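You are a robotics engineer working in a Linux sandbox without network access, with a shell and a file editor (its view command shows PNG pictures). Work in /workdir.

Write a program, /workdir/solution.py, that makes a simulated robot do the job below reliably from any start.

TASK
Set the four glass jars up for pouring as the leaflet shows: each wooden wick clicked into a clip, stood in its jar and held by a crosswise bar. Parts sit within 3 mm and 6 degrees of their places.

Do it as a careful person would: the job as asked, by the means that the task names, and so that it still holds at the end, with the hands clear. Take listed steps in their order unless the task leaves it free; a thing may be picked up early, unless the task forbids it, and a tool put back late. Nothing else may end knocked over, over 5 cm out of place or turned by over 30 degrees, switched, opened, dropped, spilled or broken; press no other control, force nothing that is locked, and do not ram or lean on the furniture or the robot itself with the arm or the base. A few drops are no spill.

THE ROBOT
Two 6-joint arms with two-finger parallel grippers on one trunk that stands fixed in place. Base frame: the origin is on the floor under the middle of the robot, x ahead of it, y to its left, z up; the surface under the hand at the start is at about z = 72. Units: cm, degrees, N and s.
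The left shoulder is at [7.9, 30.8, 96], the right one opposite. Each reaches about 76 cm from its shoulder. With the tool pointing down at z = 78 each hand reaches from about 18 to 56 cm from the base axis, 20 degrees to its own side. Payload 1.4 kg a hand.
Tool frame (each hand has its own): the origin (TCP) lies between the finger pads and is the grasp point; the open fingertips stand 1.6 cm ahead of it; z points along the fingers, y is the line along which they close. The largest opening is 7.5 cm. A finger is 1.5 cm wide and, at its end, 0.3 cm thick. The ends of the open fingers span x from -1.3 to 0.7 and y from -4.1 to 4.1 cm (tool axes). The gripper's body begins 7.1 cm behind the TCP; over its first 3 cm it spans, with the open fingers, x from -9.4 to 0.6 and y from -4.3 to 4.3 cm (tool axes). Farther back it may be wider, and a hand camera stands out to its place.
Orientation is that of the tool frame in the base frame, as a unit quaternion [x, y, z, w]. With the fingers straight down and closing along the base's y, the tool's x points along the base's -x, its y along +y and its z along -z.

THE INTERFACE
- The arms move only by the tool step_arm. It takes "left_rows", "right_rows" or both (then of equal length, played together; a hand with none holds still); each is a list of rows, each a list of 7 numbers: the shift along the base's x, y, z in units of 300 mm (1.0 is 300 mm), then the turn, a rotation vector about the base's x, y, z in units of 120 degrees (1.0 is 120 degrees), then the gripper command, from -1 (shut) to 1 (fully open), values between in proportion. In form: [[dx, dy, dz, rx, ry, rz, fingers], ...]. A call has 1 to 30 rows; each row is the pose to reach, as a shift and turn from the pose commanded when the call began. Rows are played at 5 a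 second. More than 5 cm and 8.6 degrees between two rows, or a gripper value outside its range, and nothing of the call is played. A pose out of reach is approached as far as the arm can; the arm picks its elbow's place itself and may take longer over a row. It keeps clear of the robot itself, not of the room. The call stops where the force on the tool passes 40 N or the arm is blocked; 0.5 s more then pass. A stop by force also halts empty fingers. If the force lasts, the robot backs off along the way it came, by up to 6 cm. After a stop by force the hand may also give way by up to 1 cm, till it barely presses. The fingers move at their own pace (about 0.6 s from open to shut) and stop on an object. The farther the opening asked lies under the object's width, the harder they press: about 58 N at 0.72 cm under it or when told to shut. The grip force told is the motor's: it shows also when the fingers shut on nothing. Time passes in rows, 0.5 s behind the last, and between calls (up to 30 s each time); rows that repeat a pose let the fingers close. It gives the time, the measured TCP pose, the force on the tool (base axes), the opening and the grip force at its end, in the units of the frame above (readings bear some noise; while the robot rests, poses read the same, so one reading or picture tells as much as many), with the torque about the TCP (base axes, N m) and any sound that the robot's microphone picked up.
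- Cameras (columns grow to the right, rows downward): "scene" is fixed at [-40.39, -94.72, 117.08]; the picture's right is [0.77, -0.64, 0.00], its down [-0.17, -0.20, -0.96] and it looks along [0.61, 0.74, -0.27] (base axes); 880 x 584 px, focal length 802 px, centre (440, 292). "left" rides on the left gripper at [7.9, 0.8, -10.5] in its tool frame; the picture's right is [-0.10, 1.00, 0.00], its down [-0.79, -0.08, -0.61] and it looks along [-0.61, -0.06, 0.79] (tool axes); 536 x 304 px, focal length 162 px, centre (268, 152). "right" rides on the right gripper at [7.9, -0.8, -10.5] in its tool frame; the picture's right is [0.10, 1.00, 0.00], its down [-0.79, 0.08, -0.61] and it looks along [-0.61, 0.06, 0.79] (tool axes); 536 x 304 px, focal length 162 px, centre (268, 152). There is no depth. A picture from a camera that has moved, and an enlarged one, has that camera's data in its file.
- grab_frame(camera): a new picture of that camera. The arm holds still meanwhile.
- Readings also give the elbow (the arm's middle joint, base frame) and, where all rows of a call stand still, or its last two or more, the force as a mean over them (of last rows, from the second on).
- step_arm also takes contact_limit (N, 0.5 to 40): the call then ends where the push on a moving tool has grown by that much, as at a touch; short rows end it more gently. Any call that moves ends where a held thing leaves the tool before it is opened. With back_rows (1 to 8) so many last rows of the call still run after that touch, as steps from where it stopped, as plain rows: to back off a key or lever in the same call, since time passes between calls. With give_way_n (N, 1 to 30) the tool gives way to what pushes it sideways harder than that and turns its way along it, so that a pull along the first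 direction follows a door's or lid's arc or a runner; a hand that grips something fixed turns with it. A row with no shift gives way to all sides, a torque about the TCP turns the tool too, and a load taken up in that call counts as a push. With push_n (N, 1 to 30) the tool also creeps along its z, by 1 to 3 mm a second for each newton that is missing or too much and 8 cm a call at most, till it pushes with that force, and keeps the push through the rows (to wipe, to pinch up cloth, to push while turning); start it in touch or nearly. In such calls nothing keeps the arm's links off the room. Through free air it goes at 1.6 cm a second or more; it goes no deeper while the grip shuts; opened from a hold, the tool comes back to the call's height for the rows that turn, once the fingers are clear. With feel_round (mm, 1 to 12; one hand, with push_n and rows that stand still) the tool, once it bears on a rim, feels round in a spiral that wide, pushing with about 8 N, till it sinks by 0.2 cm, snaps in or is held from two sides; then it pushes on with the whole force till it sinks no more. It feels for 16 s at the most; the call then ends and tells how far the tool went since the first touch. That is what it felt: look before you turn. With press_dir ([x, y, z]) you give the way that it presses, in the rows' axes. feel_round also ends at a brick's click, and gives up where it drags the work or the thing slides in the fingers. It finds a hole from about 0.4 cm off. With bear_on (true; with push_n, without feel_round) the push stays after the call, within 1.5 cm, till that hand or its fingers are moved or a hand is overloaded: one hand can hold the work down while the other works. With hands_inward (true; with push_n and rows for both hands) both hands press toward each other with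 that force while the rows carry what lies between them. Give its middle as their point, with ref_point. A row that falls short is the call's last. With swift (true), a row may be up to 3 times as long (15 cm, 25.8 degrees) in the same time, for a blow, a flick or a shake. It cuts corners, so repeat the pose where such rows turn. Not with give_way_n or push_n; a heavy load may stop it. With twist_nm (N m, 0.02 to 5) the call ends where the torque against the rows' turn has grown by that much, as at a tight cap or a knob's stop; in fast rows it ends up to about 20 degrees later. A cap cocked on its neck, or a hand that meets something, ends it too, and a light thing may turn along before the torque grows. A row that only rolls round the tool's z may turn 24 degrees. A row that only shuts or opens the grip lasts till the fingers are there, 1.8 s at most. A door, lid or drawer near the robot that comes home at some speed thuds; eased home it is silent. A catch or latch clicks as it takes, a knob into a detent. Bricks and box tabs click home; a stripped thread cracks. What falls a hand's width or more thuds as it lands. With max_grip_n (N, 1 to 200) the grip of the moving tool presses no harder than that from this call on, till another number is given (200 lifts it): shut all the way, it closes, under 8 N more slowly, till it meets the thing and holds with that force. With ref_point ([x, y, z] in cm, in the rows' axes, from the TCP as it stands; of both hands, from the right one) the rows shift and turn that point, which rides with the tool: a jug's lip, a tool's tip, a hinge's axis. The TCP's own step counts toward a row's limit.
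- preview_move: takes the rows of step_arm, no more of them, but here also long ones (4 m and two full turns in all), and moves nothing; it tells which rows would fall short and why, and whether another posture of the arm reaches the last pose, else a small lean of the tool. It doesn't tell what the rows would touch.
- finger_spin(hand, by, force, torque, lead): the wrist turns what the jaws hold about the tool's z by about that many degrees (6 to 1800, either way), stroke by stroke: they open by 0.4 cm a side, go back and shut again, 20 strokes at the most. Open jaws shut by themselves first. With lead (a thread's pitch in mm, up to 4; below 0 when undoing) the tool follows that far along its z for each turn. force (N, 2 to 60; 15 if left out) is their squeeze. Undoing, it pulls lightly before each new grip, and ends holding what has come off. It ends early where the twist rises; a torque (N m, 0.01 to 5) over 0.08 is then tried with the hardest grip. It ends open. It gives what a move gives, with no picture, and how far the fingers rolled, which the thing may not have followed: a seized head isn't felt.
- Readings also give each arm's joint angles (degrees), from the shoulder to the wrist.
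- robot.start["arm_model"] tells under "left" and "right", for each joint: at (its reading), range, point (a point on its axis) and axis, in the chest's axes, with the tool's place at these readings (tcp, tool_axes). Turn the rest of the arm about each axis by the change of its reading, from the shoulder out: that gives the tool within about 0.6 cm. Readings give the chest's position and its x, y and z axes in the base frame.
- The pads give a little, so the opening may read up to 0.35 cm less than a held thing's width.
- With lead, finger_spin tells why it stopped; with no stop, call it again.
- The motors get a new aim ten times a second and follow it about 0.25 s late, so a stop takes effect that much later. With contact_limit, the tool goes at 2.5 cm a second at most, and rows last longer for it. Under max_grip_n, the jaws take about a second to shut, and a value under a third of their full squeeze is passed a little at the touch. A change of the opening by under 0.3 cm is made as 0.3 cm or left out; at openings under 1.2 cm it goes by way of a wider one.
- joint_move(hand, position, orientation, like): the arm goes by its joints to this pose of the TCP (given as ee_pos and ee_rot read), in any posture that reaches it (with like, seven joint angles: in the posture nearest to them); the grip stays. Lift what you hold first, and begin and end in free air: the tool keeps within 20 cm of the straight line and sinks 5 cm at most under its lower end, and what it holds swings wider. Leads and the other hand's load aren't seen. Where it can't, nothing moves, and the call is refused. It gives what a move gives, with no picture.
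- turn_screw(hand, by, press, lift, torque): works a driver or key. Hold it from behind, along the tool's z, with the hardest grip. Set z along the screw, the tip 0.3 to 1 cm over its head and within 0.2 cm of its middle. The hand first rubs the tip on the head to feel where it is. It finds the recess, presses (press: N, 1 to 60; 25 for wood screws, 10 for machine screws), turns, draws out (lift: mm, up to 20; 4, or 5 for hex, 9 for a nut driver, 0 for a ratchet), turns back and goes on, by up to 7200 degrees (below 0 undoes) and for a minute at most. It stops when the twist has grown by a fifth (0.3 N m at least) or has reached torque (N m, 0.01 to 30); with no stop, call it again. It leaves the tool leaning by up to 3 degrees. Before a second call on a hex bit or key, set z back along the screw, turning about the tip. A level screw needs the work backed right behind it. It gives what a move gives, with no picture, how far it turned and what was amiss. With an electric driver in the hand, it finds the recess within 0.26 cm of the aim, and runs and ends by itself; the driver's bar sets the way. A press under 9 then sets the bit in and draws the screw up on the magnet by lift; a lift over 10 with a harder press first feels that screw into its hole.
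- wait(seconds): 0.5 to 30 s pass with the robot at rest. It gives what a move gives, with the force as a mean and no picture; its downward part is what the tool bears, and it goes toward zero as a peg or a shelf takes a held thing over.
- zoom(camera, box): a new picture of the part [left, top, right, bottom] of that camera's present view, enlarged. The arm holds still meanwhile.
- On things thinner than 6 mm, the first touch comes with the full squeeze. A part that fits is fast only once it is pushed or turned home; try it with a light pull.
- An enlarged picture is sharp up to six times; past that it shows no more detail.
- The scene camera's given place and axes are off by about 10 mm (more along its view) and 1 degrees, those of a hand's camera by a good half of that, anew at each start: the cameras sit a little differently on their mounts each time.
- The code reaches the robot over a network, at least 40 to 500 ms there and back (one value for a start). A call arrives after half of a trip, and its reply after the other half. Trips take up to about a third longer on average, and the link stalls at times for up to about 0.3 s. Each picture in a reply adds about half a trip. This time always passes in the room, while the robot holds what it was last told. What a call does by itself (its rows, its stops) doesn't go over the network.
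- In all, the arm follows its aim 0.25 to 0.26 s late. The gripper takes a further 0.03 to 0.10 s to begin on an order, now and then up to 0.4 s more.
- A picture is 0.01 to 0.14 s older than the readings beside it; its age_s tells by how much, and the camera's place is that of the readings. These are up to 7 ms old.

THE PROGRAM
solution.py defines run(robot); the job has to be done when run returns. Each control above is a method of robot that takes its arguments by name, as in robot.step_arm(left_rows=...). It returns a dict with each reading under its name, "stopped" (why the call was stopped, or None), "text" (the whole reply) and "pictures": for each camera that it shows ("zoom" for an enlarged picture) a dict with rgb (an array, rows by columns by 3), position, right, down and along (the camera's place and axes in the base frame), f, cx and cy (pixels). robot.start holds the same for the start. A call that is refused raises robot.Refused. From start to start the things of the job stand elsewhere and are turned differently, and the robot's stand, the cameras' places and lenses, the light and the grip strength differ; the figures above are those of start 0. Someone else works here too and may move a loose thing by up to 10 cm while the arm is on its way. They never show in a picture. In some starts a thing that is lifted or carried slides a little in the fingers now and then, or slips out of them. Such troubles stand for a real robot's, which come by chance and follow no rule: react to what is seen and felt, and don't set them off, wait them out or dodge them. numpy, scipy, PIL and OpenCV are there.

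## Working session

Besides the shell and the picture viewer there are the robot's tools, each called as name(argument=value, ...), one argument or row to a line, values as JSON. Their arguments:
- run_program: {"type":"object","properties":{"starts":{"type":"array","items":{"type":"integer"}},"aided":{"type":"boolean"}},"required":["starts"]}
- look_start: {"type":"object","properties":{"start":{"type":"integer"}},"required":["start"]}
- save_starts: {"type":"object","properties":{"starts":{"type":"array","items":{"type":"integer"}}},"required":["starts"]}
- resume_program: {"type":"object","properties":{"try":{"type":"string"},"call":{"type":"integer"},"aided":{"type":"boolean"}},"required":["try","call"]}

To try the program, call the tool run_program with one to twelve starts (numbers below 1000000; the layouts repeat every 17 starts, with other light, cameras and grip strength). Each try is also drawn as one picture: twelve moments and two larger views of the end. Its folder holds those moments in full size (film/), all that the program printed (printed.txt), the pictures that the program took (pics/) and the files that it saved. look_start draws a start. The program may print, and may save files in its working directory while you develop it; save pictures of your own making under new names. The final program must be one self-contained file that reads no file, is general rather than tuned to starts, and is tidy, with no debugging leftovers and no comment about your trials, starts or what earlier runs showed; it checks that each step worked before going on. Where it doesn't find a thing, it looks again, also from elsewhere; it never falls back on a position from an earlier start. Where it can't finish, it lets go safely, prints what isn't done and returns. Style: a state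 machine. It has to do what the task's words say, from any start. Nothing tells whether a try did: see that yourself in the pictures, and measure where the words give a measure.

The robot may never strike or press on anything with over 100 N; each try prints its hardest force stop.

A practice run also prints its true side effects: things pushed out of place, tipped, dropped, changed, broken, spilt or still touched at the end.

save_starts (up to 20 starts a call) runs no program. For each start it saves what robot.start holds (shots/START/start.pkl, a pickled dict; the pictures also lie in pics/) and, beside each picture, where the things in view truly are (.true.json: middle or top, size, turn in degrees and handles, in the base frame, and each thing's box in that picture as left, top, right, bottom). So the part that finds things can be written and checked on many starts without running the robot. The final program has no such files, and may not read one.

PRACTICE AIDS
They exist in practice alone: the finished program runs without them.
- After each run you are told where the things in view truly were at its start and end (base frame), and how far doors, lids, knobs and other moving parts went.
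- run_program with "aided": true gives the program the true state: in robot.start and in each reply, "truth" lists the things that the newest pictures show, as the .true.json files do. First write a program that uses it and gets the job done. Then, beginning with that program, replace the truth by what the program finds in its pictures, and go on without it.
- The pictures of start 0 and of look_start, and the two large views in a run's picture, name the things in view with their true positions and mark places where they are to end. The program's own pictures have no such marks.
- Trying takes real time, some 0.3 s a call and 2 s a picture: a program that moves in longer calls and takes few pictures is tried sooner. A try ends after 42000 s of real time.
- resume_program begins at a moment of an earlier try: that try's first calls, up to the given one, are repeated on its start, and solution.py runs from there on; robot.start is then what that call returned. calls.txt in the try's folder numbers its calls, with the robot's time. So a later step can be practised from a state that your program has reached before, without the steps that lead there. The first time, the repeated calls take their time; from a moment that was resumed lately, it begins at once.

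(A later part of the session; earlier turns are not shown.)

```bash
cd /workdir && grep -n "== install\|RESULT stalk\|RESULT clip\|TROUBLE\|landed\|grounded" runs/035_start63/dbg.txt | sed -n 5,90p | cut -c1-190
```

```text
208:[74 c132] == install 154.1
263:[95 c173] == install 202.0
367:[126 c247] slit grounded [ 0.06 -0.02  0.2 ] seen 0.06
377:[129 c256] == install 297.3
402:[137 c276] landed [ 0.16  0.09  0.12  0.84  0.75 -0.5 ] [-6.6 -2.3  6. ]
403:[137 c276] grounded [0.24 0.06]
417:[142 c287] landed [ 0.15  0.05  0.01  0.58  0.54 -0.41] [-6.4 -1.6  5.2]
418:[142 c287] grounded [0.16 0.05]
435:[147 c301] landed [ 0.05  0.14 -0.    0.49  0.6  -0.23] [-6.4 -2.6  4.4]
436:[147 c301] grounded [0.05 0.14]
445:[151 c308] landed [ 0.15  0.03 -0.01  0.19  0.25 -0.31] [-5.7 -2.   5.7]
446:[151 c308] grounded [0.15 0.03]
454:[153 c314] RESULT clipped wick 0 [0.24 0.02 0.  ] 0.63 -1.17 False
460:[155 c317] RESULT clipped wick 0 [0.25 0.   0.  ] 0.73 -1.31 False
463:[156 c318] TROUBLE the clipped wick does not sit right
494:[164 c335] == install 387.1
513:[171 c350] landed [ 0.12  0.06  0.09 -0.22 -0.11  0.02] [-5.9 -1.5  3.8]
514:[171 c350] grounded [0.18 0.04]
523:[175 c357] landed [ 0.06 -0.02  0.02  0.29  0.31 -0.2 ] [-5.4 -1.2  3.1]
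524:[175 c357] grounded [ 0.07 -0.02]
532:[177 c363] RESULT clipped wick 0 [ 0.12 -0.03  0.  ] 0.66 -1.11 True
603:[198 c411] slit grounded [-0.45  0.02  0.2 ] seen -0.37
636:[205 c430] slit grounded [0.09 0.02 0.2 ] seen 0.03
646:[208 c438] == install 501.6
675:[217 c461] landed [ 0.59  0.02  0.05  0.38  0.95 -0.34] [-5.6 -1.   6.1]
676:[217 c461] grounded [0.63 0.01]
691:[222 c473] landed [ 0.29  0.08  0.01 -0.05  1.46  0.02] [-5.2 -0.6  5.4]
692:[222 c473] grounded [0.29 0.08]
710:[227 c488] landed [ 0.4   0.07 -0.01  0.01  1.14 -0.05] [-6.5 -0.5  4.8]
711:[227 c488] grounded [0.39 0.07]
726:[232 c500] landed [ 0.42  0.07  0.   -0.02  0.99 -0.06] [-4.8 -0.1  5.6]
727:[232 c500] grounded [0.42 0.07]
739:[236 c510] landed [ 0.44  0.08 -0.   -0.03  0.96 -0.06] [-7.1 -0.3  6.1]
740:[236 c510] grounded [0.44 0.09]
748:[238 c516] RESULT clipped wick 1 [0.92 0.1  0.  ] 0.22 -0.61 False
754:[240 c519] RESULT clipped wick 1 [0.93 0.1  0.  ] 0.3 -0.61 False
757:[241 c520] TROUBLE the clipped wick does not sit right
791:[249 c540] == install 619.6
815:[257 c559] landed [ 0.23  0.09  0.15  0.12 -0.13  0.12] [-7.4  0.2  3.7]
816:[257 c559] grounded [0.31 0.06]
827:[261 c568] landed [0.03 0.04 0.01 0.16 0.55 0.1 ] [-7.8  0.4  3. ]
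828:[261 c568] grounded [0.03 0.03]
836:[263 c574] RESULT clipped wick 1 [0.08 0.01 0.  ] 0.48 -0.65 True
891:[281 c609] slit grounded [-0.53 -0.02  0.2 ] seen None
988:[300 c668] slit grounded [-0.2  -0.02  0.2 ] seen -0.2
1022:[308 c686] slit grounded [-0.21 -0.03  0.2 ] seen -0.21
1054:[315 c704] slit grounded [ 0.02 -0.03  0.2 ] seen 0.01
1063:[318 c712] == install 816.3
1087:[326 c731] landed [ 0.6  -0.15  0.09 -2.01 -0.32  0.27] [-7.4 -1.2  5.4]
1088:[326 c731] grounded [ 0.68 -0.18]
1098:[330 c739] landed [ 0.11 -0.01 -0.01 -0.76  0.45  0.17] [-7.1  0.5  5.3]
1099:[330 c739] grounded [ 0.1  -0.01]
1107:[332 c745] RESULT clipped wick 2 [ 0.25 -0.05 -0.  ] 0.27 -0.68 False
1113:[334 c748] RESULT clipped wick 2 [ 0.24 -0.05  0.  ] 0.23 -0.5 False
1116:[335 c749] TROUBLE the clipped wick does not sit right
1139:[341 c762] == install 874.0
1160:[349 c778] landed [ 0.18 -0.06  0.12 -1.03  0.15  0.5 ] [-7.   1.3  4.3]
1161:[349 c778] grounded [ 0.24 -0.08]
1171:[353 c786] landed [ 0.05  0.03  0.01  0.43  0.21 -0.09] [-5.9  1.6  3.7]
1172:[353 c786] grounded [0.06 0.02]
1180:[355 c792] RESULT clipped wick 2 [0.1 0.  0. ] 0.41 -0.8 True
1244:[375 c832] slit grounded [-0.   -0.02  0.2 ] seen -0.02
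1268:[384 c851] landed [-0.08  0.1   0.04  0.41 -0.35  0.04] [-0.9 -0.7  4. ]
1269:[384 c851] grounded [-0.07  0.13]
1310:[394 c878] == install 1009.7
1328:[401 c892] landed [ 0.09 -0.07  0.12 -0.14  0.21  0.05] [-6.6  3.2  3. ]
1329:[401 c892] grounded [ 0.15 -0.09]
1338:[405 c899] landed [0.01 0.05 0.03 0.05 0.11 0.12] [-3.5  1.   3. ]
1339:[405 c899] grounded [0.03 0.05]
1347:[407 c905] RESULT clipped wick 3 [0.06 0.1  0.  ] 0.56 0.23 True
1368:[412 c915] == install 1056.2
1374:[414 c918] RESULT clipped wick 0 [ 0.11 -0.04  0.  ] 0.58 -0.86 True
1399:[422 c936] RESULT clipped wick 0 [0.06 0.06 0.  ] 0.39 -0.7 True
1437:[430 c958] == install 1112.7
1443:[432 c961] RESULT clipped wick 1 [0.08 0.   0.  ] 0.3 -0.69 True
1487:[444 c994] RESULT clipped wick 1 [-0.01  0.05  0.  ] 0.49 -0.04 True
1515:[451 c1007] == install 1174.0
1521:[453 c1010] RESULT clipped wick 2 [ 0.11 -0.    0.  ] 0.38 -0.84 True
1578:[466 c1055] RESULT clipped wick 2 [0.12 0.04 0.  ] 0.72 -0.04 True
1618:[478 c1077] landed [ 0.09 -0.04  0.05  0.57 -0.74 -0.32] [-2.6 -2.7  4.4]
1619:[478 c1077] grounded [0.08 0.  ]
1645:[484 c1092] == install 1290.2
1651:[486 c1095] RESULT clipped wick 3 [0.02 0.05 0.  ] 0.76 0.05 True
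1680:[495 c1116] RESULT clipped wick 3 [0.05 0.02 0.  ] 0.42 0.11 True
1691:[498 c1120] RESULT clipped wick 0 [0.07 0.07 0.  ] 0.32 -0.81 True
1700:[501 c1124] RESULT clipped wick 1 [-0.01  0.05  0.  ] 0.46 -0.13 True
```

```bash
cd /workdir && sed -n 646,757p runs/035_start63/dbg.txt | cut -c1-190; cat src/arm.py src/hand.py
```

```text
[208 c438] == install 501.6
[208 c438] travel left [ 41.7   30.42  88.26  -7.39 -25.9  -15.73] height 90.32 q [ -4.   3. 126.  22.  78. -20.]
[208 c439]   miss [ 0.04  1.35 -0.98  1.2   0.6  -0.65] [-1.  1.  1. -1. -1. -1.] [-0.07  0.19 -0.42] [ 2.3  0.3 -0.9]
[209 c440] anchor left jig 0.71 303 [-1.03  0.36  0.15 -0.68 -0.54 -1.92] fix [ 1.42 -0.21 -0.37  2.8   2.14  2.21]
[210 c441] load clipped wick 0.66 231 [-0.12  0.04  0.07  0.11  0.29 -0.13] in hand [-0.83  0.03 -2.   -0.04  0.35  0.13] width 0.01
[210 c442]   miss [-0.25  1.   -0.    0.52  0.75 -0.58] [ 1.  1.  0. -1.  1.  1.] [-0.35  0.4  -0.66] [ 0.   0.9 -2.6]
[211 c443] anchor left jig 0.73 293 [-0.2   0.21 -0.04 -0.19 -0.91  0.16] fix [ 0.39  0.15 -0.22  2.58  0.64  0.79]
[211 c443] steer 0.92 [-0.62  0.68]
[211 c444]   trim [-0.62  0.68] [ 1.17 -1.16] [ 1.17  0.06 -0.01 -0.02  0.11 -0.02] -0.28
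[211 c445]   trim [-0.61  0.02] [ 0.   -1.17] [-0.19  0.01 -0.02 -0.65 -0.09 -0.02] -0.48
[212 c446] anchor left jig 0.73 283 [ 0.04 -0.2   0.04  0.01  0.   -0.29] fix [ 0.18  0.36 -0.26  1.64  0.49  1.04]
[212 c446] steer 0.24 [-0.22 -0.09]
[212 c447]   miss [-0.15  1.19 -0.81  0.36  0.2  -0.38] [-1.  1.  1. -1. -1.  1.] [ 0.12  0.18 -0.38] [ 0.8 -0.2 -1.9]
[213 c448] anchor left jig 0.72 321 [ 0.03 -0.01 -0.04  0.01  0.19  0.04] fix [ 0.22  0.16 -0.21  1.68  0.37  0.78]
[213 c448] steer 0.22 [-0.08  0.2 ]
[213 c449]   trim [-0.08  0.2 ] [ 0.33 -0.17] [-0.03  0.02 -0.01  0.27  0.02 -0.02] -0.68
[213 c450]   trim [-0.19  0.23] [ 0.38 -0.43] [ 0.07  0.03 -0.23 -0.19 -0.01  0.03] -0.8
[213 c451]   trim [0.01 0.18] [0.29 0.  ] [ 0.06 -0.04  0.01 -0.01  0.06 -0.03] -0.8
[213 c452]   trim [0.01 0.17] [0.27 0.  ] [ 0.01  0.02 -0.05  0.03 -0.    0.01] -0.8
[214 c453] anchor left jig 0.72 317 [ 0.01  0.04 -0.   -0.01  0.07  0.1 ] fix [ 0.25  0.15 -0.25  1.86  0.4   0.8 ]
[214 c453] steer 0.21 [0.03 0.21]
[214 c454]   trim [0.03 0.21] [0.33 0.  ] [ 0.12  0.06 -0.02 -0.01  0.   -0.  ] -0.8
[214 c455]   trim [0.05 0.13] [0.21 0.11] [-0.01 -0.   -0.03  0.78 -0.07 -0.  ] -1.0
[214 c456]   trim [-0.29  0.1 ] [ 0.17 -0.64] [-0.05  0.01 -0.17 -0.19  0.04 -0.02] -1.2
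[214 c457]   trim [-0.11  0.15] [ 0.25 -0.24] [ 0.38  0.   -0.14 -0.2   0.09  0.05] -1.22
[215 c458] anchor left jig 0.71 314 [ 0.01  0.07  0.05 -0.02 -0.11  0.06] fix [ 0.26  0.19 -0.25  1.92  0.44  0.9 ]
[215 c458] steer 0.06 [0.05 0.02]
[216 c460] anchor left jig 0.72 311 [ 0.03 -0.08  0.05  0.08  0.   -0.1 ] fix [ 0.27  0.26 -0.21  1.81  0.45  0.97]
[217 c461] load clipped wick 0.67 229 [ 0.04 -0.01 -0.01 -0.07 -0.25  0.02] in hand [-0.86  0.03 -1.97 -0.04  0.09  0.11] width 0.01
[217 c461] landed [ 0.59  0.02  0.05  0.38  0.95 -0.34] [-5.6 -1.   6.1]
[217 c461] grounded [0.63 0.01]
[217 c462]   miss [-0.08  0.77 -0.89  0.31 -0.02 -0.06] [-1. -1.  1. -1. -1.  1.] [ 0.3   0.06 -0.08] [ 0.6  0.9 -0.4]
[218 c463] anchor left jig 0.73 319 [-0.05  0.03 -0.1  -0.04  0.03  0.05] fix [ 0.31  0.18 -0.15  1.82  0.47  0.84]
[218 c463] steer 0.1 [0.05 0.08]
[218 c464]   trim [0.05 0.08] [0.12 0.13] [ 0.15  0.08 -0.32  0.52  0.09  0.01] -1.41
[219 c465] anchor left jig 0.72 319 [-0.04  0.07  0.02 -0.07  0.02  0.1 ] fix [ 0.25  0.21 -0.25  1.84  0.46  0.9 ]
[219 c465] steer 0.09 [-0.06  0.08]
[219 c466]   trim [-0.06  0.08] [ 0.12 -0.13] [ 0.04 -0.01 -0.54  0.23 -0.    0.02] -1.59
[219 c467]   trim [0.13 0.05] [0.07 0.31] [-0.03 -0.   -0.1   0.31  0.02 -0.02] -1.59
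[219 c468]   trim [0.05 0.08] [0.12 0.12] [-0.08 -0.02 -0.07 -0.03 -0.03 -0.04] -1.51
[219 c469]   trim [0.11 0.12] [0.18 0.25] [-0.12  0.02 -0.07  0.59 -0.04 -0.02] -1.69
[220 c470] anchor left jig 0.72 319 [ 0.03 -0.11 -0.01  0.05  0.08 -0.12] fix [ 0.22  0.27 -0.23  1.84  0.45  1.02]
[220 c470] steer 0.12 [-0.1   0.07]
[221 c472] anchor left jig 0.73 317 [ 0.05 -0.04  0.11  0.03 -0.08 -0.02] fix [ 0.24  0.16 -0.24  1.94  0.44  0.88]
[222 c473] load clipped wick 0.65 229 [ 0.01 -0.01 -0.01 -0.05 -0.17 -0.03] in hand [-0.88  0.03 -1.9  -0.03 -0.09  0.14] width 0.01
[222 c473] landed [ 0.29  0.08  0.01 -0.05  1.46  0.02] [-5.2 -0.6  5.4]
[222 c473] grounded [0.29 0.08]
[222 c474]   miss [ 0.06  0.85 -0.97  0.22  0.01  0.01] [ 1. -1.  1. -1.  0.  0.] [ 0.37 -0.02 -0.09] [ 0.5  1.2 -0.6]
[223 c475] anchor left jig 0.72 318 [-0.05  0.11 -0.13 -0.04  0.06  0.05] fix [ 0.29  0.13 -0.13  1.86  0.45  0.85]
[223 c475] steer 0.17 [0.14 0.08]
[223 c476]   trim [0.14 0.08] [0.12 0.33] [ 0.01  0.09 -0.21  0.17  0.02 -0.07] -1.61
[223 c477]   trim [0.18 0.1 ] [0.14 0.42] [-0.01  0.01 -0.09  0.21 -0.03 -0.04] -1.5
[223 c478]   trim [0.14 0.09] [0.14 0.32] [ 0.1  -0.04 -0.28  0.43  0.01  0.04] -1.56
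[223 c479]   trim [0.1  0.03] [0.   0.22] [-0.05  0.02 -0.03 -0.09  0.05 -0.01] -1.4
[224 c480] anchor left jig 0.72 315 [ 0.01  0.01  0.03 -0.03 -0.01  0.09] fix [ 0.24  0.24 -0.26  1.91  0.44  0.92]
[224 c480] steer 0.17 [0.14 0.09]
[224 c481]   trim [0.14 0.09] [0.13 0.33] [ 0.03  0.   -0.04  0.06 -0.04  0.  ] -1.27
[224 c482]   trim [0.14 0.05] [0.08 0.31] [ 0.06  0.01 -0.05 -0.19  0.07  0.02] -1.07
[224 c483]   trim [0.25 0.05] [0.06 0.57] [-0.02 -0.02 -0.2   0.92 -0.02 -0.01] -1.24
[224 c484]   trim [-0.06  0.04] [ 0.07 -0.13] [-0.13  0.04 -0.08 -0.44  0.01 -0.04] -1.09
[225 c485] anchor left jig 0.71 311 [-0.01 -0.1   0.   -0.02 -0.08 -0.14] fix [ 0.24  0.25 -0.23  1.89  0.45  1.02]
[225 c485] steer 0.19 [0.18 0.04]
[226 c487] anchor left jig 0.72 315 [ 0.05 -0.03  0.08  0.07  0.03 -0.07] fix [ 0.23  0.15 -0.22  1.83  0.37  0.9 ]
[227 c488] load clipped wick 0.67 229 [ 0.    0.   -0.   -0.04 -0.12  0.01] in hand [-0.89  0.03 -1.89 -0.03 -0.21  0.13] width 0.01
[227 c488] landed [ 0.4   0.07 -0.01  0.01  1.14 -0.05] [-6.5 -0.5  4.8]
[227 c488] grounded [0.39 0.07]
[227 c489]   miss [ 0.03  0.97 -0.67 -0.2   0.01 -0.05] [ 1. -1.  1. -1.  0.  1.] [ 0.3  -0.   -0.24] [ 1.  -0.5 -0.7]
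[228 c490] anchor left jig 0.73 318 [-0.03  0.07 -0.1  -0.03  0.02  0.02] fix [ 0.28  0.12 -0.15  1.87  0.4   0.81]
[228 c490] steer 0.2 [0.19 0.06]
[228 c491]   trim [0.19 0.06] [0.09 0.43] [-0.    0.07 -0.08  0.42 -0.02 -0.06] -1.08
[228 c492]   trim [0.05 0.06] [0.09 0.11] [ 0.09 -0.03 -0.34  0.3   0.05 -0.02] -1.18
[228 c493]   trim [0.1  0.03] [0.   0.22] [-0.07  0.01 -0.07  0.11 -0.05  0.03] -1.12
[228 c494]   trim [0.09 0.05] [0.07 0.2 ] [ 0.02  0.04 -0.09  0.47  0.02 -0.  ] -1.25
[229 c495] anchor left jig 0.71 322 [-0.02  0.02  0.04  0.02 -0.05  0.11] fix [ 0.25  0.19 -0.25  1.88  0.38  0.84]
[229 c495] steer 0.13 [-0.11  0.06]
[229 c496]   trim [-0.11  0.06] [ 0.1  -0.25] [ 0.07 -0.01 -0.45  0.18  0.   -0.02] -1.45
[230 c497] anchor left jig 0.72 317 [ 0.03  0.04 -0.01  0.01  0.13  0.07] fix [ 0.23  0.21 -0.22  1.82  0.45  0.93]
[230 c497] steer 0.09 [0.07 0.06]
[231 c499] anchor left jig 0.72 315 [ 0.02 -0.04  0.07  0.02 -0.08 -0.03] fix [ 0.26  0.25 -0.22  1.93  0.5   0.99]
[232 c500] load clipped wick 0.68 228 [ 0.01 -0.   -0.   -0.06 -0.11 -0.02] in hand [-0.89  0.03 -1.89  0.01 -0.33  0.14] width 0.01
[232 c500] landed [ 0.42  0.07  0.   -0.02  0.99 -0.06] [-4.8 -0.1  5.6]
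[232 c500] grounded [0.42 0.07]
[232 c501]   miss [-0.16  0.96 -0.59 -0.3  -0.05 -0.11] [ 1. -1.  1. -1.  0.  1.] [ 0.28  0.11 -0.26] [ 0.3  0.8 -1.1]
[233 c502] anchor left jig 0.73 318 [-0.03 -0.04 -0.1  -0.05 -0.03 -0.12] fix [ 0.28  0.21 -0.15  1.86  0.49  0.96]
[233 c502] steer 0.2 [0.19 0.06]
[233 c503]   trim [0.19 0.06] [0.09 0.45] [ 0.12  0.05 -0.23  0.45  0.02 -0.01] -1.45
[233 c504]   trim [ 0.12 -0.  ] [-0.    0.27] [-0.14 -0.   -0.05  0.06  0.   -0.01] -1.35
[233 c505]   trim [0.12 0.09] [0.13 0.27] [ 0.13  0.06 -0.23  0.18 -0.    0.01] -1.31
[233 c506]   trim [0.16 0.  ] [-0.    0.36] [-0.04  0.03 -0.57  0.81 -0.01  0.03] -1.51
[234 c507] anchor left jig 0.72 318 [-0.01  0.05  0.05  0.04  0.04  0.05] fix [ 0.25  0.17 -0.26  1.84  0.4   0.88]
[234 c507] steer 0.09 [0.05 0.07]
[235 c509] anchor left jig 0.72 315 [ 0.1  -0.05  0.07  0.06 -0.08 -0.02] fix [ 0.25  0.22 -0.21  1.88  0.46  0.91]
[236 c510] load clipped wick 0.67 230 [-0.    0.    0.   -0.05 -0.07 -0.01] in hand [-0.89  0.03 -1.89  0.04 -0.42  0.14] width 0.01
[236 c510] landed [ 0.44  0.08 -0.   -0.03  0.96 -0.06] [-7.1 -0.3  6.1]
[236 c510] grounded [0.44 0.09]
[236 c513]   miss [-0.04  0.48 -0.47  0.05  0.08 -0.02] [ 0. -1. -1.  1.  0.  0.] [ 0.19  0.06 -0.06] [-1.3 -1.4 -0.3]
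[236 c513] == inspect 590.4
[236 c513] travel left [ 41.34  25.21  85.83  -7.23 -24.88 -15.53] height 87.33 q [  7.   9. 126.  17.  85.  -9.]
[236 c514]   miss [ 0.03  0.53 -0.45  0.36  0.44  0.07] [ 1.  1.  1. -1.  1.  1.] [ 0.06  0.1  -0.13] [ 0.5 -0.7 -1.4]
[237 c515] anchor left jig 0.76 265 [-0.13  0.14 -0.09  0.03  0.06 -0.26] fix [ 0.35  0.16 -0.14  1.8   0.5   0.87]
[237 c516]   flatten 0.68 0.68 [ 42.5   30.56  73.63  -0.01   0.01 -16.32] [ 42.55  30.56  73.55  -0.05   0.21 -16.36]
[238 c516] find clipped wick 0.68 0 [ 0.14  0.06 -0.13  0.06 -0.48 -0.49] at [ 42.55  30.56  73.55  -0.05   0.21 -16.36]
[238 c516] RESULT clipped wick 1 [0.92 0.1  0.  ] 0.22 -0.61 False
[238 c516] travel left [ 40.66  22.8   85.83  -7.23 -24.88 -15.53] height 85.6 q [ 12.   8. 126.  17.  88.  -4.]
[238 c517]   miss [-0.13 -0.17 -0.33 -0.14  0.02  0.03] [ 1. -1.  1. -1.  1.  1.] [0.3  0.03 0.29] [ 0.2  0.4 -0.7]
[239 c518] anchor left jig 0.74 235 [ 0.02  0.16  0.01  0.01 -0.    0.05] fix [ 0.22  0.3  -0.23  1.88  0.4   0.62]
[239 c519]   flatten 0.7 0.7 [ 42.53  30.55  73.6   -0.01   0.17 -16.31] [ 42.56  30.56  73.55  -0.07   0.29 -16.36]
[240 c519] find clipped wick 0.7 0 [ 0.01  0.    0.   -0.01  0.07 -0.  ] at [ 42.56  30.56  73.55  -0.07   0.29 -16.36]
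[240 c519] RESULT clipped wick 1 [0.93 0.1  0.  ] 0.3 -0.61 False
[241 c520] find jar 0.78 78 [ 0.02 -0.02  0.04 -0.09  1.17 -0.  ] at [41.68 30.44 73.01 -0.04  0.54  4.51]
[241 c520] RESULT jar 1 [ 0.05 -0.02 -0.02] 0.54 0 True
[241 c520] TROUBLE the clipped wick does not sit right


class Trouble(Exception):
    """A step did not come out as it should."""


class Slip(Trouble):
    """The held thing has left the fingers."""


class Astray(Trouble):
    """The jig or the mat is not seen where it was."""

    def __init__(self, base):
        super().__init__(f"the {base.kind.name} is not seen where it was")
        self.base = base


class Arm:
    """One arm. Its soft joints stick, so every move is led by the joints' friction."""
    LEADS = np.radians([[0.38, 0.8, 0.8, 0.5, 0.8, 0.75], [-0.36, -1.9, -0.75, -0.95, -0.7, -0.76]])
    STIFFNESS = np.array([80.0, 80.0, 80.0, 40.0, 10.0, 10.0])
    LEAST = np.radians([0.03, 0.05, 0.05, 0.05, 0.05, 0.1])
    BACK, STRAIGHT = math.radians(0.6), math.radians(30)
    ROW = np.repeat([30, math.radians(120)], 3)
    FULL = 7.5

    def __init__(self, robot, side):
        self.robot, self.side = robot, side
        self.chain = Chain(robot.start, side)
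        self.leads, self.wrist_lead = self.LEADS.copy(), math.radians(-1.1)
        self.offset, self.twist = np.zeros(3), np.zeros(3)
        self.read(robot.start)
        self.aim_q, self.adrift = self.q.copy(), False
        self.opening, self.heard = self.FULL, ""

    def read(self, reply):
        side = self.side
        seen = pose(Rotation.from_quat(reply[side + "_ee_rot"]).as_matrix(), reply[side + "_ee_pos"])
        q = np.radians(reply[side + "_joint angles"])[Chain.USED]
        tool, jacobian, _ = self.chain.state(q)
        weight = np.array([1 / 0.012] * 3 + [1 / 0.0008] * 3)
        a = np.vstack([jacobian * weight[:, None], np.eye(6) / 0.0006])
        self.q = q + np.linalg.lstsq(a, np.r_[gap(tool, seen) * weight, np.zeros(6)], rcond=None)[0]
        self.width = reply[side + "_width"]
        self.force = np.array(reply[side + "_contact_force"], float)  #D

    def fix(self, q):
        """How far the true pose of the tool lies from the one that the angles q tell."""
        return np.r_[self.offset, self.chain.state(q)[1][3:, 3:] @ self.twist]

    def place_at(self, q):
        return moved(self.chain.forward(q), self.fix(q))

    @property
    def place(self):
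        return self.place_at(self.q)

    @property
    def told(self):
        """The pose of the tool by the motors alone."""
        return self.chain.forward(self.q)

    def mend(self, place):
        """The tool is now known to stand at this pose."""
        tool, jacobian, _ = self.chain.state(self.q)
        step = gap(tool, place)
        self.offset, self.twist = step[:3], np.linalg.solve(jacobian[3:, 3:], step[3:])

    def solve(self, goal, q=None):
        if q is None:
            q = self.chain.solve(goal, Chain.REST)[0]
            q[2] = max(q[2], 1.5 * self.STRAIGHT)
        return self.chain.solve(moved(goal, -self.fix(q)), q)

    def reachable(self, goal):
        """The goal, drawn in toward the shoulder if the elbow would have to go straight for it."""
        inward = pose(None, 0.3 * unit((self.chain.points[0] - goal[:3, 3]) * (1, 1, 0)))
        for _ in range(50):
            if self.solve(goal)[0][2] > self.STRAIGHT:
                break
            goal = inward @ goal
        return goal

    def halve(self, first, last):
        """Joint angles from first to last, in steps that are short enough for a row."""
        step = gap(self.chain.forward(first), self.chain.forward(last))
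        if np.linalg.norm(step[:3]) < 4.7 and np.linalg.norm(step[3:]) < 0.14:
            return [last]
        return self.halve(first, (first + last) / 2) + self.halve((first + last) / 2, last)

    def rejoin(self):
        """After a move that fell short the robot's aim is not known: name one where the arm stands."""
        self.aim_q = self.q + self.lead(0)
        aim, like = self.chain.forward(self.aim_q), np.zeros(7)
        like[Chain.USED] = np.degrees(self.q)
        with suppress(self.robot.Refused):
            self.read(self.robot.joint_move(hand=self.side, position=aim[:3, 3].tolist(), like=like.tolist(),
                                            orientation=Rotation.from_matrix(aim[:3, :3]).as_quat().tolist()))
            self.adrift = False

    def play(self, aims, opening=None, **options):
        """Play a list of joint aims, one a row."""
        if self.adrift:
            self.rejoin()
        self.opening = self.opening if opening is None else opening
        grip = np.clip(2 * self.opening / self.FULL - 1, -1, 1)
        steps = [q for ends in zip([self.aim_q] + aims, aims) for q in self.halve(*ends)]
        for first in range(0, len(steps), 30):
            origin, batch = self.chain.forward(self.aim_q), steps[first:first + 30]
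            rows = [[*gap(origin, self.chain.forward(q)) / self.ROW, grip] for q in batch]
            reply = self.robot.step_arm(**{self.side + "_rows": np.array(rows).tolist()}, **options)
            self.read(reply)
            self.heard += str(reply.get("heard") or "")
            self.aim_q = self.q.copy() if reply["stopped"] else batch[-1]
            if reply["stopped"]:
                trouble = Slip if "left the tool" in reply["stopped"] else Trouble
                raise trouble(f"the {self.side} arm {reply['stopped']}")
            if "out of reach" in reply["text"]:
                self.adrift = True
                raise Trouble(f"the {self.side} arm fell short of its aim")

    def line(self, goals, speed):
        """Joint angles, one set a row, along straight lines through the goals."""
        path, first = [], self.q
        for goal in map(self.reachable, goals):
            last = self.solve(goal, self.solve(goal)[0])[0]
            start = self.place_at(first)
            way = goal[:3, 3] - start[:3, 3]
            length = max(np.linalg.norm(way), np.abs(last - first).max() * 22)
            count = max(2, math.ceil(length / speed * 6.5))
            for s in np.arange(1, count + 1) / count:
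                s = 0.5 * s + 0.5 * s * s * (3 - 2 * s)
                q = first + (last - first) * s
                path.append(self.solve(pose(self.place_at(q)[:3, :3], start[:3, 3] + way * s), q)[0])
            first = last
        return path

    def lead(self, push):
        """How far the aims must lie off the joints to move them that way; 0 leaves a joint slack."""
        return self.leads.mean(0) + push * (self.leads[0] - self.leads[1]) / 2

    def learn(self, push, miss):
        for row, way in zip(self.leads, (1, -1)):
            row -= np.clip(miss, -0.008, 0.008) * np.where(push == way, 0.45, 0.1 * np.abs(push))
        self.leads = np.clip(self.leads, self.LEADS - 0.025, self.LEADS + 0.025)

    def follow(self, path, opening=None, free=True):
        """Lead the sticking joints along a path and leave them slack at its end; learn from free moves."""
        path = np.array([self.q] + list(path))
        push, aims, mark = np.zeros(6), [], path[0].copy()
        for i in range(1, len(path)):
            ahead = path[min(i + 1, len(path) - 1)] - mark
            going = np.abs(ahead) > self.LEAST
            push = np.where(going, np.sign(ahead), push)
            mark = np.where(going, path[i], mark)
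            if i == 1:
                aims.append(path[0] + self.lead(0.8 * push))
            aims.append(path[i] + self.lead(push))
        self.play(aims + [aims[-1], path[-1] + self.lead(0)], opening)
        note('  miss', np.degrees(self.q - path[-1]), push, gap(self.place_at(path[-1]), self.place)[:3], self.force)  #D
        if free:
            self.learn(push, self.q - path[-1])

    def go(self, *goals, speed=6.0, **options):
        self.follow(self.line(goals, speed), **options)

    def motions(self, point):
        """How a point that rides with the tool moves with each joint."""
        tool, jacobian, _ = self.chain.state(self.q)
        return jacobian[:3] + np.cross(jacobian[3:].T, tool[:3, :3] @ point).T

    def miss(self, point, target, landing):
        """How far a point of the tool lies beside the target: now, or once the shoulder has lowered it."""
        way = apply(self.place, point) - target
        arc = self.motions(point)[:, 1]
        return (way - arc * way[2] / arc[2] * landing)[:2]

    def trim(self, point, target, within, landing):
        """Bring a point of the tool over the target by the base joint and the wrist, which move finest.

        The wrist jumps as it breaks loose, so it always backs off first and comes in from the same side.
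        """
        base, wrist = np.eye(6)[[0, 3]]
        extra = 0.0
        for _ in range(4):
            motions, error = self.motions(point), self.miss(point, target, landing)
            if np.linalg.norm(error) < within:
                return
            flat = (motions[:2] - np.outer(motions[:2, 1], motions[2]) / motions[2, 1] * landing)[:, [0, 3]]
            steps = -np.linalg.solve(flat, error)
            swing, bend = steps * (np.abs(steps) * np.linalg.norm(flat, axis=0) > 0.6 * within)
            start, goal, way = self.q, self.q + swing * base + bend * wrist, np.sign(swing) * base
            extra *= extra * swing > 0
            back = start + self.lead(0.8 * way)
            if bend and bend > -self.BACK:
                back += wrist * (bend + self.BACK + self.lead(1.5)[3] - self.lead(0)[3])
            aim = goal + self.lead(way) + extra * base + bool(bend) * wrist * (self.wrist_lead - self.lead(0))
            self.play([back, back, aim, aim, goal + self.lead(0)])
            self.wrist_lead -= bool(bend) * 0.5 * np.clip(self.q[3] - goal[3], -0.007, 0.007)
            extra += np.sign(swing) * math.radians(0.08) * (abs(self.q[0] - start[0]) < 0.3 * abs(swing))
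            note('  trim', error, np.degrees([swing, bend]), np.degrees(self.q - start), np.degrees(self.wrist_lead))  #D

    def land(self, point, height, force=2.0):
        """Lower a point of the tool to a height by the shoulder alone, and on with a light force."""
        sink, shoulder = -self.motions(point)[2, 1], np.eye(6)[1]
        angle = max(apply(self.place, point)[2] - height, 0.0) / sink + sink / 100 / self.STIFFNESS[1] * force
        parts = np.linspace(0, angle, 3 + int(angle / 0.006))
        aims = [self.q + self.lead(shoulder) + shoulder * part for part in parts]
        self.play(aims + aims[-1:])

    def bear(self, q, point, forces):
        """Press a point of the tool down, with one force a row. Only the shoulder is led; the rest stick."""
        each = -self.motions(point)[2] / 100 / self.STIFFNESS
        self.play([q + each * force + self.lead(np.eye(6)[1]) for force in forces])

    def relax(self):
        self.play([self.q + self.lead(0)] * 2)

    def grip(self, opening, rows=4, **options):
        self.play([self.aim_q] * rows, opening, **options)


class Hand(Arm):
    """An arm with its camera, and the thing that it holds (load) by a grasp, at a pose in the tool frame (held)."""
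    WRIST = (-4.3, 0.0, -24.0)

    def __init__(self, robot, side):
        super().__init__(robot, side)
        self.wide = View(robot.start["pictures"][side])
        self.mount = inverse(self.place) @ self.wide.eye
        self.shoulder = np.r_[self.chain.points[0, :2], self.chain.points[1, 2]]
        self.load, self.grasp, self.held = None, None, None

    def look(self, points=None, margin=1.0, hide=()):
        """A picture, enlarged so that it just holds the points, without the gripper and the bodies to hide."""
        eye = self.place @ self.mount
        if points is None:
            picture = self.robot.grab_frame(camera=self.side)["pictures"][self.side]
        else:
            self.wide.eye, size = eye, self.wide.size
            pixels = self.wide.project(points).reshape(-1, 2)
            pad = margin * float(self.wide.scale(np.reshape(points, (-1, 3)).mean(0)))
            low, high = np.clip(pixels.min(0) - pad, 0, size), np.clip(pixels.max(0) + pad, 0, size)
            half = size / 2 * np.clip(np.max((high - low) / size), 1 / 6, 1)
            middle = np.clip((low + high) / 2, half, size - half)
            box = np.r_[middle - half, middle + half].tolist()
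            picture = self.robot.zoom(camera=self.side, box=box)["pictures"]["zoom"]
        view = View(picture, eye)
        if hide is not None:
            for corners in [apply(self.place, block) for block in gripper_blocks(self.width)] + list(hide):
                view.hide(corners)
        return view

    def calibrate(self):
        """Find how the camera sits on the hand from the outlines of the open fingers."""
        pivot = pose(None, self.mount[:3, 3])
        shape, spread = Fingers(self.width, pivot[:3, 3]), (0.7,) * 6
        views = [self.look(apply(self.place @ pivot, shape.points), 1.0, None)]
        views += [self.look(apply(self.place, (-0.5, side * self.width / 2, 0.0)), 3.2, None) for side in (-1, 1)]
        for view in views:
            view.eye = self.mount
        fits = [track(views[:1], shape, pivot, spread, (12,), shift(x, y, 0) @ pivot)
                for x in np.arange(-1, 1.1, 0.5) for y in np.arange(-1.5, 1.6, 0.5)]
        fits = sorted(fits, key=lambda fit: -fit.score)[:4]
        fit = best([track(views[:1], shape, pivot, spread, (8, 4, 2), fit.place) for fit in fits])
        fit = track(views, shape, pivot, spread, (4, 2, 2), fit.place)
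        note('calibrate', self.side, fit.score, deg(gap(pivot, fit.place)))  #D
        if fit.score > 0.5:
            self.mount = pivot @ inverse(fit.place) @ self.mount
        return fit.score > 0.5

    def level(self, seen, height):
        """A thing seen at this pose stands upright at this height: mend the hand's pose. Gives the thing's."""
        before = self.place
        after = pose(rot(np.cross(seen[:3, 2], Z)) @ before[:3, :3], before[:3, 3])
        thing = after @ inverse(before) @ seen
        self.mend(raised(after, height - thing[2, 3]))
        return upright(*thing[:2, 3], height, heading(thing))

    def squared(self):
        """The held pose without what flat pads rule out: it can only slide and turn in their plane."""
        square = inverse(self.grasp.tool)
        return moved(square, gap(square, self.held) * (1, 0, 1, 0, 1, 0))

    def correct(self, way):
        """The load lies so far from where it was thought to lie."""
        self.held = inverse(self.place) @ pose(None, way) @ self.carried

    def ground(self, height):
        """The load rests at this height, so it lies that much nearer or farther along the line of sight."""
        foot, eye = self.carried[:3, 3], (self.place @ self.mount)[:3, 3]
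        self.correct((eye - foot) * (height - foot[2]) / (eye[2] - foot[2]))

    @property
    def gripping(self):
        """Whether the fingers stand as far apart as they do on the load."""
        return abs(self.width - self.grasp.width) < 0.5

    @property
    def carried(self):
        """The pose of the load."""
        return self.place @ self.held

    @property
    def hold(self):
        """The grasp as it has come out."""
        return replace(self.grasp, tool=inverse(self.held))

    def bringing(self, place):
        """The pose of the tool that puts the load at this pose."""
        return place @ inverse(self.held)

    def bearing(self, place):
        return math.degrees(math.atan2(*(place[:2, 3] - self.shoulder[:2])[::-1]))

    def aside(self, place):
        """How far a pose of the tool is turned from the way that the arm points."""
        return abs(wrap(heading(place) + 180 - self.bearing(place)))

    def stretch(self, place):
        """How far the wrist lies from the shoulder at a pose of the tool."""
        return float(np.linalg.norm(apply(place, self.WRIST) - self.shoulder))

    def strain(self, place):
        """How awkward a pose of the tool is for the arm; infinite if it is out of reach."""
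        if self.stretch(place) > 54:
            return math.inf
        q, left = self.chain.solve(place, Chain.REST)
        room = np.degrees(np.minimum(q - self.chain.limits[:, 0], self.chain.limits[:, 1] - q))
        if left > 0.05 or room.min() < 5 or room[2] < 28:
            return math.inf
        return float(np.sum((np.maximum(np.array([25, 25, 64, 25, 25, 25]) - room, 0) / 18) ** 2))
```

```bash
cd /workdir && cat > an_land.py <<'EOF'
import glob,re,sys,numpy as np
def nums(s): return np.array([float(x) for x in re.findall(r'-?\d+\.?\d*(?:e-?\d+)?',s)])
seqs=[]
for f in sorted(glob.glob('runs/03[2-9]*/dbg.txt')):
    state=None;cur=None;steer=None
    for l in open(f):
        b=l.split('] ',1)[1] if '] ' in l else l
        if b.startswith('=='):
            state=b.split()[1]; cur=[]
            if state=='install': seqs.append((f,cur))
        elif b.startswith('steer'): steer=nums(b)[1:3]
        elif b.startswith('landed') and state=='install': cur.append((steer,nums(b)[:3]))
seqs=[(f,s) for f,s in seqs if s]
print(len(seqs), np.bincount([len(s) for f,s in seqs]))
A=[];B=[];K=[]
for f,s in seqs:
    d=[l[:2]-st for st,l in s]
    if len(s)>2: print(f[5:16],' '.join('%5.2f,%5.2f |'%tuple(x) for x in d))
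    for i in range(len(d)-1): A.append(d[i]);B.append(d[i+1]);K.append(i)
A,B,K=map(np.array,(A,B,K))
for k,m in (('first',K==0),('later',K>0)):
    for j in (0,1): print(k,j,m.sum(),'slope',(A[m,j]*B[m,j]).sum()/(A[m,j]**2).sum(),'rms',A[m,j].std(),np.sqrt((B[m,j]**2).mean()),A[m,j].mean(),B[m,j].mean())
EOF
python3 an_land.py
```

```text
86 [ 0 19 58  6  2  1]
033_start52  0.09, 0.04 |  0.02, 0.03 |  0.01, 0.03 |
033_start53  0.07, 0.04 | -0.02, 0.00 | -0.06, 0.00 |
034_start61  0.13, 0.06 | -0.01, 0.00 | -0.01, 0.01 |
035_start63  0.25, 0.05 |  0.14, 0.04 |  0.02, 0.00 |  0.15, 0.05 |
035_start63  0.54, 0.00 |  0.39, 0.01 |  0.22, 0.03 |  0.35, 0.01 |  0.39, 0.01 |
035_start64  0.18, 0.05 |  0.05, 0.04 | -0.09,-0.05 |  0.04, 0.02 |
035_start65  0.09, 0.05 |  0.00, 0.05 | -0.03, 0.02 |
035_start69  0.13, 0.07 |  0.06, 0.04 |  0.08, 0.08 |
035_start70  0.06, 0.04 |  0.08, 0.13 | -0.02, 0.01 |
first 0 67 slope 0.14030666952605617 rms 0.10056866600864234 0.0636102873497394 0.133134328358209 0.0022388059701492543
first 1 67 slope 0.07857857857857858 rms 0.05277549469475611 0.027043359325018956 0.014029850746268656 0.005671641791044776
later 0 13 slope 0.8277091906721538 rms 0.1391946404463695 0.1680430347811582 0.09307692307692308 0.08076923076923076
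later 1 13 slope 0.14285714285714285 rms 0.03953876084891199 0.03328201177351375 0.025384615384615387 0.016923076923076926
```

```bash
cd /workdir && for s in 66 68; do grep -n -B14 -A32 "TROUBLE" runs/035_start$s/dbg.txt | cut -c1-170 | grep -v " miss \| trim "; echo; done
```

```text
949-[314 c615] RESULT clipped wick 1 [-0.01 -0.    0.  ] 0.35 -0.35 True
950-[314 c616]   flatten 0.64 0.62 [51.76 23.95 79.12  0.77  0.64 -2.68] [51.77 23.93 79.13  0.15  0.29 -2.59]
951-[315 c616] find bar 0.64 0 [-0.13 -0.04 -0.57  0.01  0.22  0.19] at [51.77 23.93 79.13  0.15  0.29 -2.59]
952-[315 c616] RESULT bar 1 [-0.08 -0.03 -0.  ] 0.32 -0.15 True
953-[315 c616] == choose 744.5
954-[315 c616] chosen 2 right bar 4.33 [ 44.74 -16.6   72.8   -0.04   0.01  -0.  ] lean 20.0
955-[315 c616] == fetch 744.5
956-[315 c616] travel left [27. 42. 98.  0.  0. 30.] height 88.83 q [-28.   1. 103.  74.  90.  -2.]
958-[315 c617] travel right [ 44.43 -16.6   79.5   -0.04 -19.59   0.01] height 79.5 q [ 22.  27. 113.  16.  98.  20.]
960-[316 c619] anchor right mat 0.73 181 [-0.63  0.74  0.45  0.17 -0.06 -0.22] fix [ 0.78 -0.85 -1.28  4.98 -0.46  0.65]
961-[316 c620]   flatten 0.17 0.17 [ 42.73 -15.26  72.82  -0.39  -1.    -0.71] [ 42.68 -15.26  72.8   -0.    -0.    -0.64]
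962-[317 c620] find bar 0.17 0 [-2.06  1.35 -0.    0.03 -0.01 -0.64] at [ 42.68 -15.26  72.8   -0.    -0.    -0.64]
963:[317 c620] TROUBLE a bar is not where it was
964-[317 c620] == recover 752.1
966-[317 c623] == resume 758.2
967-[317 c623] == search 758.2
968-[317 c623] travel right [ 38.94 -15.96  96.16   0.    -9.95   0.  ] height 86.99 q [23. 14. 90. 62. 94. 22.]
970-[318 c625] anchor right mat 0.75 249 [-0.04 -0.12  0.59  0.04  0.12 -0.14] fix [ 0.15 -0.1  -0.83  4.89 -0.51  0.91]
971-[323 c630] survey centre [ 44.74 -16.6   72.  ]
972-[323 c630]   flatten 0.77 0.76 [51.29 -9.5  72.67  0.05 -0.31 -2.97] [51.2  -9.54 72.8  -0.01 -0.   -2.95]
973-[323 c630]   flatten 0.75 0.58 [ 40.11 -25.36  72.4    4.66   0.28  96.69] [ 40.22 -25.5   72.     0.06   0.    95.6 ]
974-[323 c630]   flatten 0.41 0.31 [ 36.56 -25.83  72.4    0.12  -8.76  89.88] [ 36.49 -25.98  72.     0.01  -0.07  90.62]
975-[323 c630]   flatten 0.48 0.43 [ 41.2  -31.    72.6    1.47  -2.29   0.91] [ 41.23 -31.29  72.     0.04  -0.     0.02]
976-[323 c630]   flatten 0.51 0.47 [ 38.13 -31.03  72.5    1.44  -1.45   0.48] [ 38.14 -31.29  72.     0.05  -0.03  -0.2 ]
977-[323 c630]   flatten 0.44 0.42 [ 44.22 -31.01  72.54   2.05  -0.93   0.29] [ 44.33 -31.3   72.     0.05   0.01  -0.02]
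978-[323 c630]   flatten 0.41 0.32 [ 36.56 -25.83  72.39   0.17  -8.76  89.89] [ 36.49 -25.98  72.     0.01  -0.07  90.62]
979-[323 c630] scan bar 0.77 [51.2  -9.54 72.8  -0.01 -0.   -2.95]
980-[323 c630] scan bar 0.75 [ 40.11 -25.36  72.4    4.66   0.28  96.69]
981-[324 c630] == resume 760.2
982-[324 c630] == choose 760.2
983-[324 c630] chosen 2 left bar 3.34 [51.2  -9.54 72.8  -0.01 -0.   -2.95] lean 35.0
984-[324 c630] == fetch 760.2
985-[324 c630] travel right [ 27. -42.  98.   0.   0. -30.] height 96.88 q [-29.  -2. 105.  72.  91.  -0.]
987-[324 c631] travel left [ 50.68  -9.51  79.39  -1.7  -32.82  -2.94] height 79.39 q [ 46.  70.  41.  41. 113.  34.]
989-[325 c633] anchor left mat 0.64 171 [ 0.    0.34 -0.31  0.51 -0.34  0.07] fix [ 0.06  0.78 -0.12  1.54  0.11  3.61]
990-[325 c634]   flatten 0.64 0.67 [50.92 -9.55 72.93 -0.84 -0.01 -2.58] [51.07 -9.56 72.8   0.02 -0.2  -2.28]
991-[326 c634] find bar 0.67 0 [-0.13 -0.03  0.    0.03 -0.2   0.67] at [51.07 -9.56 72.8   0.02 -0.2  -2.28]
993-[326 c636]   flatten 0.72 0.72 [51.03 -9.56 72.83 -0.4  -0.34 -2.5 ] [51.05 -9.56 72.8  -0.07 -0.22 -2.48]
994-[327 c636] find bar 0.72 0 [-0.02  0.01  0.   -0.09 -0.02 -0.2 ] at [51.05 -9.56 72.8  -0.07 -0.22 -2.48]

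917-[297 c611] RESULT clipped wick 1 [0.07 0.04 0.  ] 0.19 -1.22 True
918-[297 c612]   flatten 0.72 0.71 [44.74 17.06 79.12  0.45  0.04 -6.88] [44.74 17.05 79.13  0.11  0.06 -6.9 ]
919-[298 c612] find bar 0.72 0 [-0.12 -0.08 -0.55  0.23  0.39 -1.77] at [44.74 17.05 79.13  0.11  0.06 -6.9 ]
920-[298 c612] RESULT bar 1 [-0.01 -0.03 -0.  ] 0.12 -1.86 True
921-[298 c612] == choose 773.5
922-[298 c612] chosen 2 right bar 5.07 [ 34.77 -22.37  72.8   -0.07   0.03   0.11] lean 3.0
923-[298 c612] == fetch 773.5
924-[298 c612] travel left [27. 42. 98.  0.  0. 30.] height 89.29 q [-30.   4. 101.  75.  90.  -1.]
926-[298 c613] travel right [ 34.73 -22.37  79.55  -0.06  -2.97   0.12] height 79.55 q [ 12.  28. 115.  37.  90.   9.]
928-[299 c615] anchor right mat 0.73 153 [ 0.05 -0.48 -0.37 -0.04 -0.72  0.23] fix [-0.02  0.63  0.45 -2.84  1.01  2.76]
929-[299 c616]   flatten 0.21 0.21 [ 33.04 -21.56  72.8    0.7   -1.07  -0.11] [ 33.   -21.58  72.8    0.01   0.    -0.03]
930-[300 c616] find bar 0.21 0 [-1.77  0.8   0.    0.08 -0.03 -0.15] at [ 33.   -21.58  72.8    0.01   0.    -0.03]
931:[300 c616] TROUBLE a bar is not where it was
932-[300 c616] == recover 780.7
934-[300 c619] == resume 787.1
935-[300 c619] == search 787.1
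936-[300 c619] travel right [ 34.26 -21.1   95.26   0.     0.     0.  ] height 87.23 q [15. 18. 91. 75. 89. 12.]
938-[301 c621] anchor right mat 0.68 223 [ 0.23 -0.14 -0.05  0.25  0.21 -0.02] fix [ 0.02  0.14  0.09 -3.54  1.18  2.53]
939-[306 c626] survey centre [ 34.77 -22.37  72.  ]
940-[306 c626]   flatten 0.74 0.68 [ 41.16 -14.56  72.37  10.24  -0.88  -1.83] [ 40.96 -14.96  72.8    0.03   0.03  -1.85]
941-[306 c626]   flatten 0.73 0.73 [ 35.53 -30.06  72.69  -0.48   0.03  35.64] [ 35.49 -30.03  72.8   -0.03   0.    35.71]
942-[306 c626]   flatten 0.47 0.38 [ 32.36 -37.14  72.41  -5.53  -2.38   0.97] [ 32.31 -37.08  72.     0.1   -0.02   0.13]
943-[306 c626]   flatten 0.43 0.42 [ 30.61 -26.71  72.39  -0.03   0.54  89.96] [ 30.58 -26.62  72.8    0.     0.03  89.96]
944-[306 c626]   flatten 0.41 0.34 [ 30.99 -37.11  72.49  -5.67   0.59  -0.13] [ 31.11 -37.08  72.     0.1   -0.01   0.05]
945-[306 c626]   flatten 0.43 0.33 [ 29.67 -39.97  72.36  -5.45  -2.93  89.55] [ 29.63 -40.02  72.     0.    -0.07  89.97]
946-[306 c626] scan bar 0.74 [ 41.16 -14.56  72.37  10.24  -0.88  -1.83]
947-[306 c626] scan bar 0.73 [ 35.49 -30.03  72.8   -0.03   0.    35.71]
948-[307 c626] == resume 789.0
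949-[307 c626] == choose 789.0
950-[307 c626] chosen 2 right bar 4.22 [ 41.16 -14.56  72.37  10.24  -0.88  -1.83] lean 28.0
951-[307 c626] == fetch 789.0
952-[307 c626] travel right [ 40.62 -15.81  79.34   8.18 -27.66  -7.29] height 79.34 q [ 20.  22. 126.   5.  91.  22.]
954-[308 c628] anchor right mat 0.64 168 [-0.39  0.31  0.66 -0.34 -0.38 -0.47] fix [ 0.25  0.    0.04 -3.4   0.89  2.53]
955-[308 c629]   flatten 0.8 0.79 [ 40.99 -14.88  72.7    0.18  -0.65  -2.16] [ 40.87 -14.9   72.8   -0.06  -0.11  -2.08]
956-[309 c629] find bar 0.8 0 [ -0.28  -0.35   0.43 -10.35   0.81  -0.31] at [ 40.87 -14.9   72.8   -0.06  -0.11  -2.08]
958-[309 c631]   flatten 0.81 0.8 [ 41.   -15.09  72.82  -0.47  -0.52  -2.24] [ 41.   -15.07  72.8   -0.02  -0.34  -2.16]
959-[310 c631] find bar 0.81 0 [ 0.13 -0.17  0.    0.04 -0.23 -0.08] at [ 41.   -15.07  72.8   -0.02  -0.34  -2.16]
961-[310 c633]   flatten 0.71 0.7 [ 41.01 -15.14  72.79  -0.38  -0.57  -2.44] [ 40.97 -15.13  72.8   -0.09  -0.3   -2.37]
962-[311 c633] find bar 0.71 0 [-0.03 -0.06 -0.   -0.07  0.03 -0.21] at [ 40.97 -15.13  72.8   -0.09  -0.3   -2.37]
963-[311 c633] steer 0.1 [-0.08  0.06]
```

```bash
cd /workdir && for f in runs/0[2-3]*/dbg.txt; do n=$(grep -c "TROUBLE.*left the tool" $f); if [ $n -gt 0 ]; then echo -n "$f: "; grep -B12 "TROUBLE.*left the tool" $f | grep "load \|chosen\|TROUBLE" | cut -c1-50 | tr '\n' ';'; echo; fi; done; ls runs | wc -l; for r in 030 032 033 034 035; do for d in runs/${r}_*; do echo -n "$d: "; grep TROUBLE $d/dbg.txt | cut -d' ' -f4-9 | sort | uniq -c | tr '\n' ';' | tr -s ' '; echo; done; done
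```

```text
runs/021_start7/dbg.txt: [33 c61] load jar 0.83 97 [ 0.01 -0.    0.01 -0.01;[33 c62] TROUBLE the left arm stopped: stopped in ;
runs/024_start38/dbg.txt: [43 c75] load jar 0.44 98 [-0.1   0.1  -0.35  0.62;[43 c76] TROUBLE the left arm stopped: stopped in ;
runs/024_start43/dbg.txt: [79 c140] load jar 0.77 97 [ 0.01 -0.01  0.   -0.1;[79 c141] TROUBLE the left arm stopped: stopped in;
runs/030_start47/dbg.txt: [120 c232] TROUBLE the left arm stopped in row 8 (;
runs/030_start48/dbg.txt: [41 c73] load jar 0.81 92 [-0.02  0.04  0.01  0.16;[41 c74] TROUBLE the left arm stopped in row 10 (l;
runs/031_start47/dbg.txt: [30 c50] load jar 0.64 133 [ 0.04  0.01 -0.02  0.3;[30 c51] TROUBLE the left arm stopped in row 7 (le;
runs/035_start63/dbg.txt: [42 c75] load jar 0.78 102 [-0.    0.03 -1.19  0.3;[42 c76] TROUBLE the left arm stopped in row 6 (le;
89
runs/030_start46: 
runs/030_start47:  1 a bar is not where it; 2 a jar is not where it; 1 the bar does not go down; 3 the jar does not come down; 1 the jar does not go down; 1 the left arm stopped in row; 1 the left hand does not come; 12 there is no place for the;
runs/030_start48:  1 the left arm stopped in row;
runs/030_start49:  3 a bar is not where it;
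runs/030_start50: 
runs/030_start54:  1 a clipped wick is not where; 1 the left arm stopped in row; 1 the wick does not stand ready;
runs/032_start43:  1 the jar does not come down; 1 the jig is not seen where; 1 the left arm fell short of;
runs/033_start51: 
runs/033_start52:  1 the bar does not sit right;
runs/033_start53:  1 a bar is not where it; 2 the bar does not go down;
runs/033_start55: 
runs/033_start56:  1 the bar does not sit right;
runs/033_start57:  1 the bar does not sit right;
runs/034_start52:  1 the bar does not go down;
runs/034_start58:  1 a bar is not where it; 2 the right hand does not come; 1 the wick did not click;
runs/034_start59:  2 the wick did not click;
runs/034_start60: 
runs/034_start61: 
runs/034_start62:  1 the bar does not sit right;
runs/035_start63:  3 the clipped wick does not sit; 1 the left arm stopped in row;
runs/035_start64: 
runs/035_start65: 
runs/035_start66:  1 a bar is not where it;
runs/035_start67: 
runs/035_start68:  1 a bar is not where it;
runs/035_start69: 
runs/035_start70: 
```

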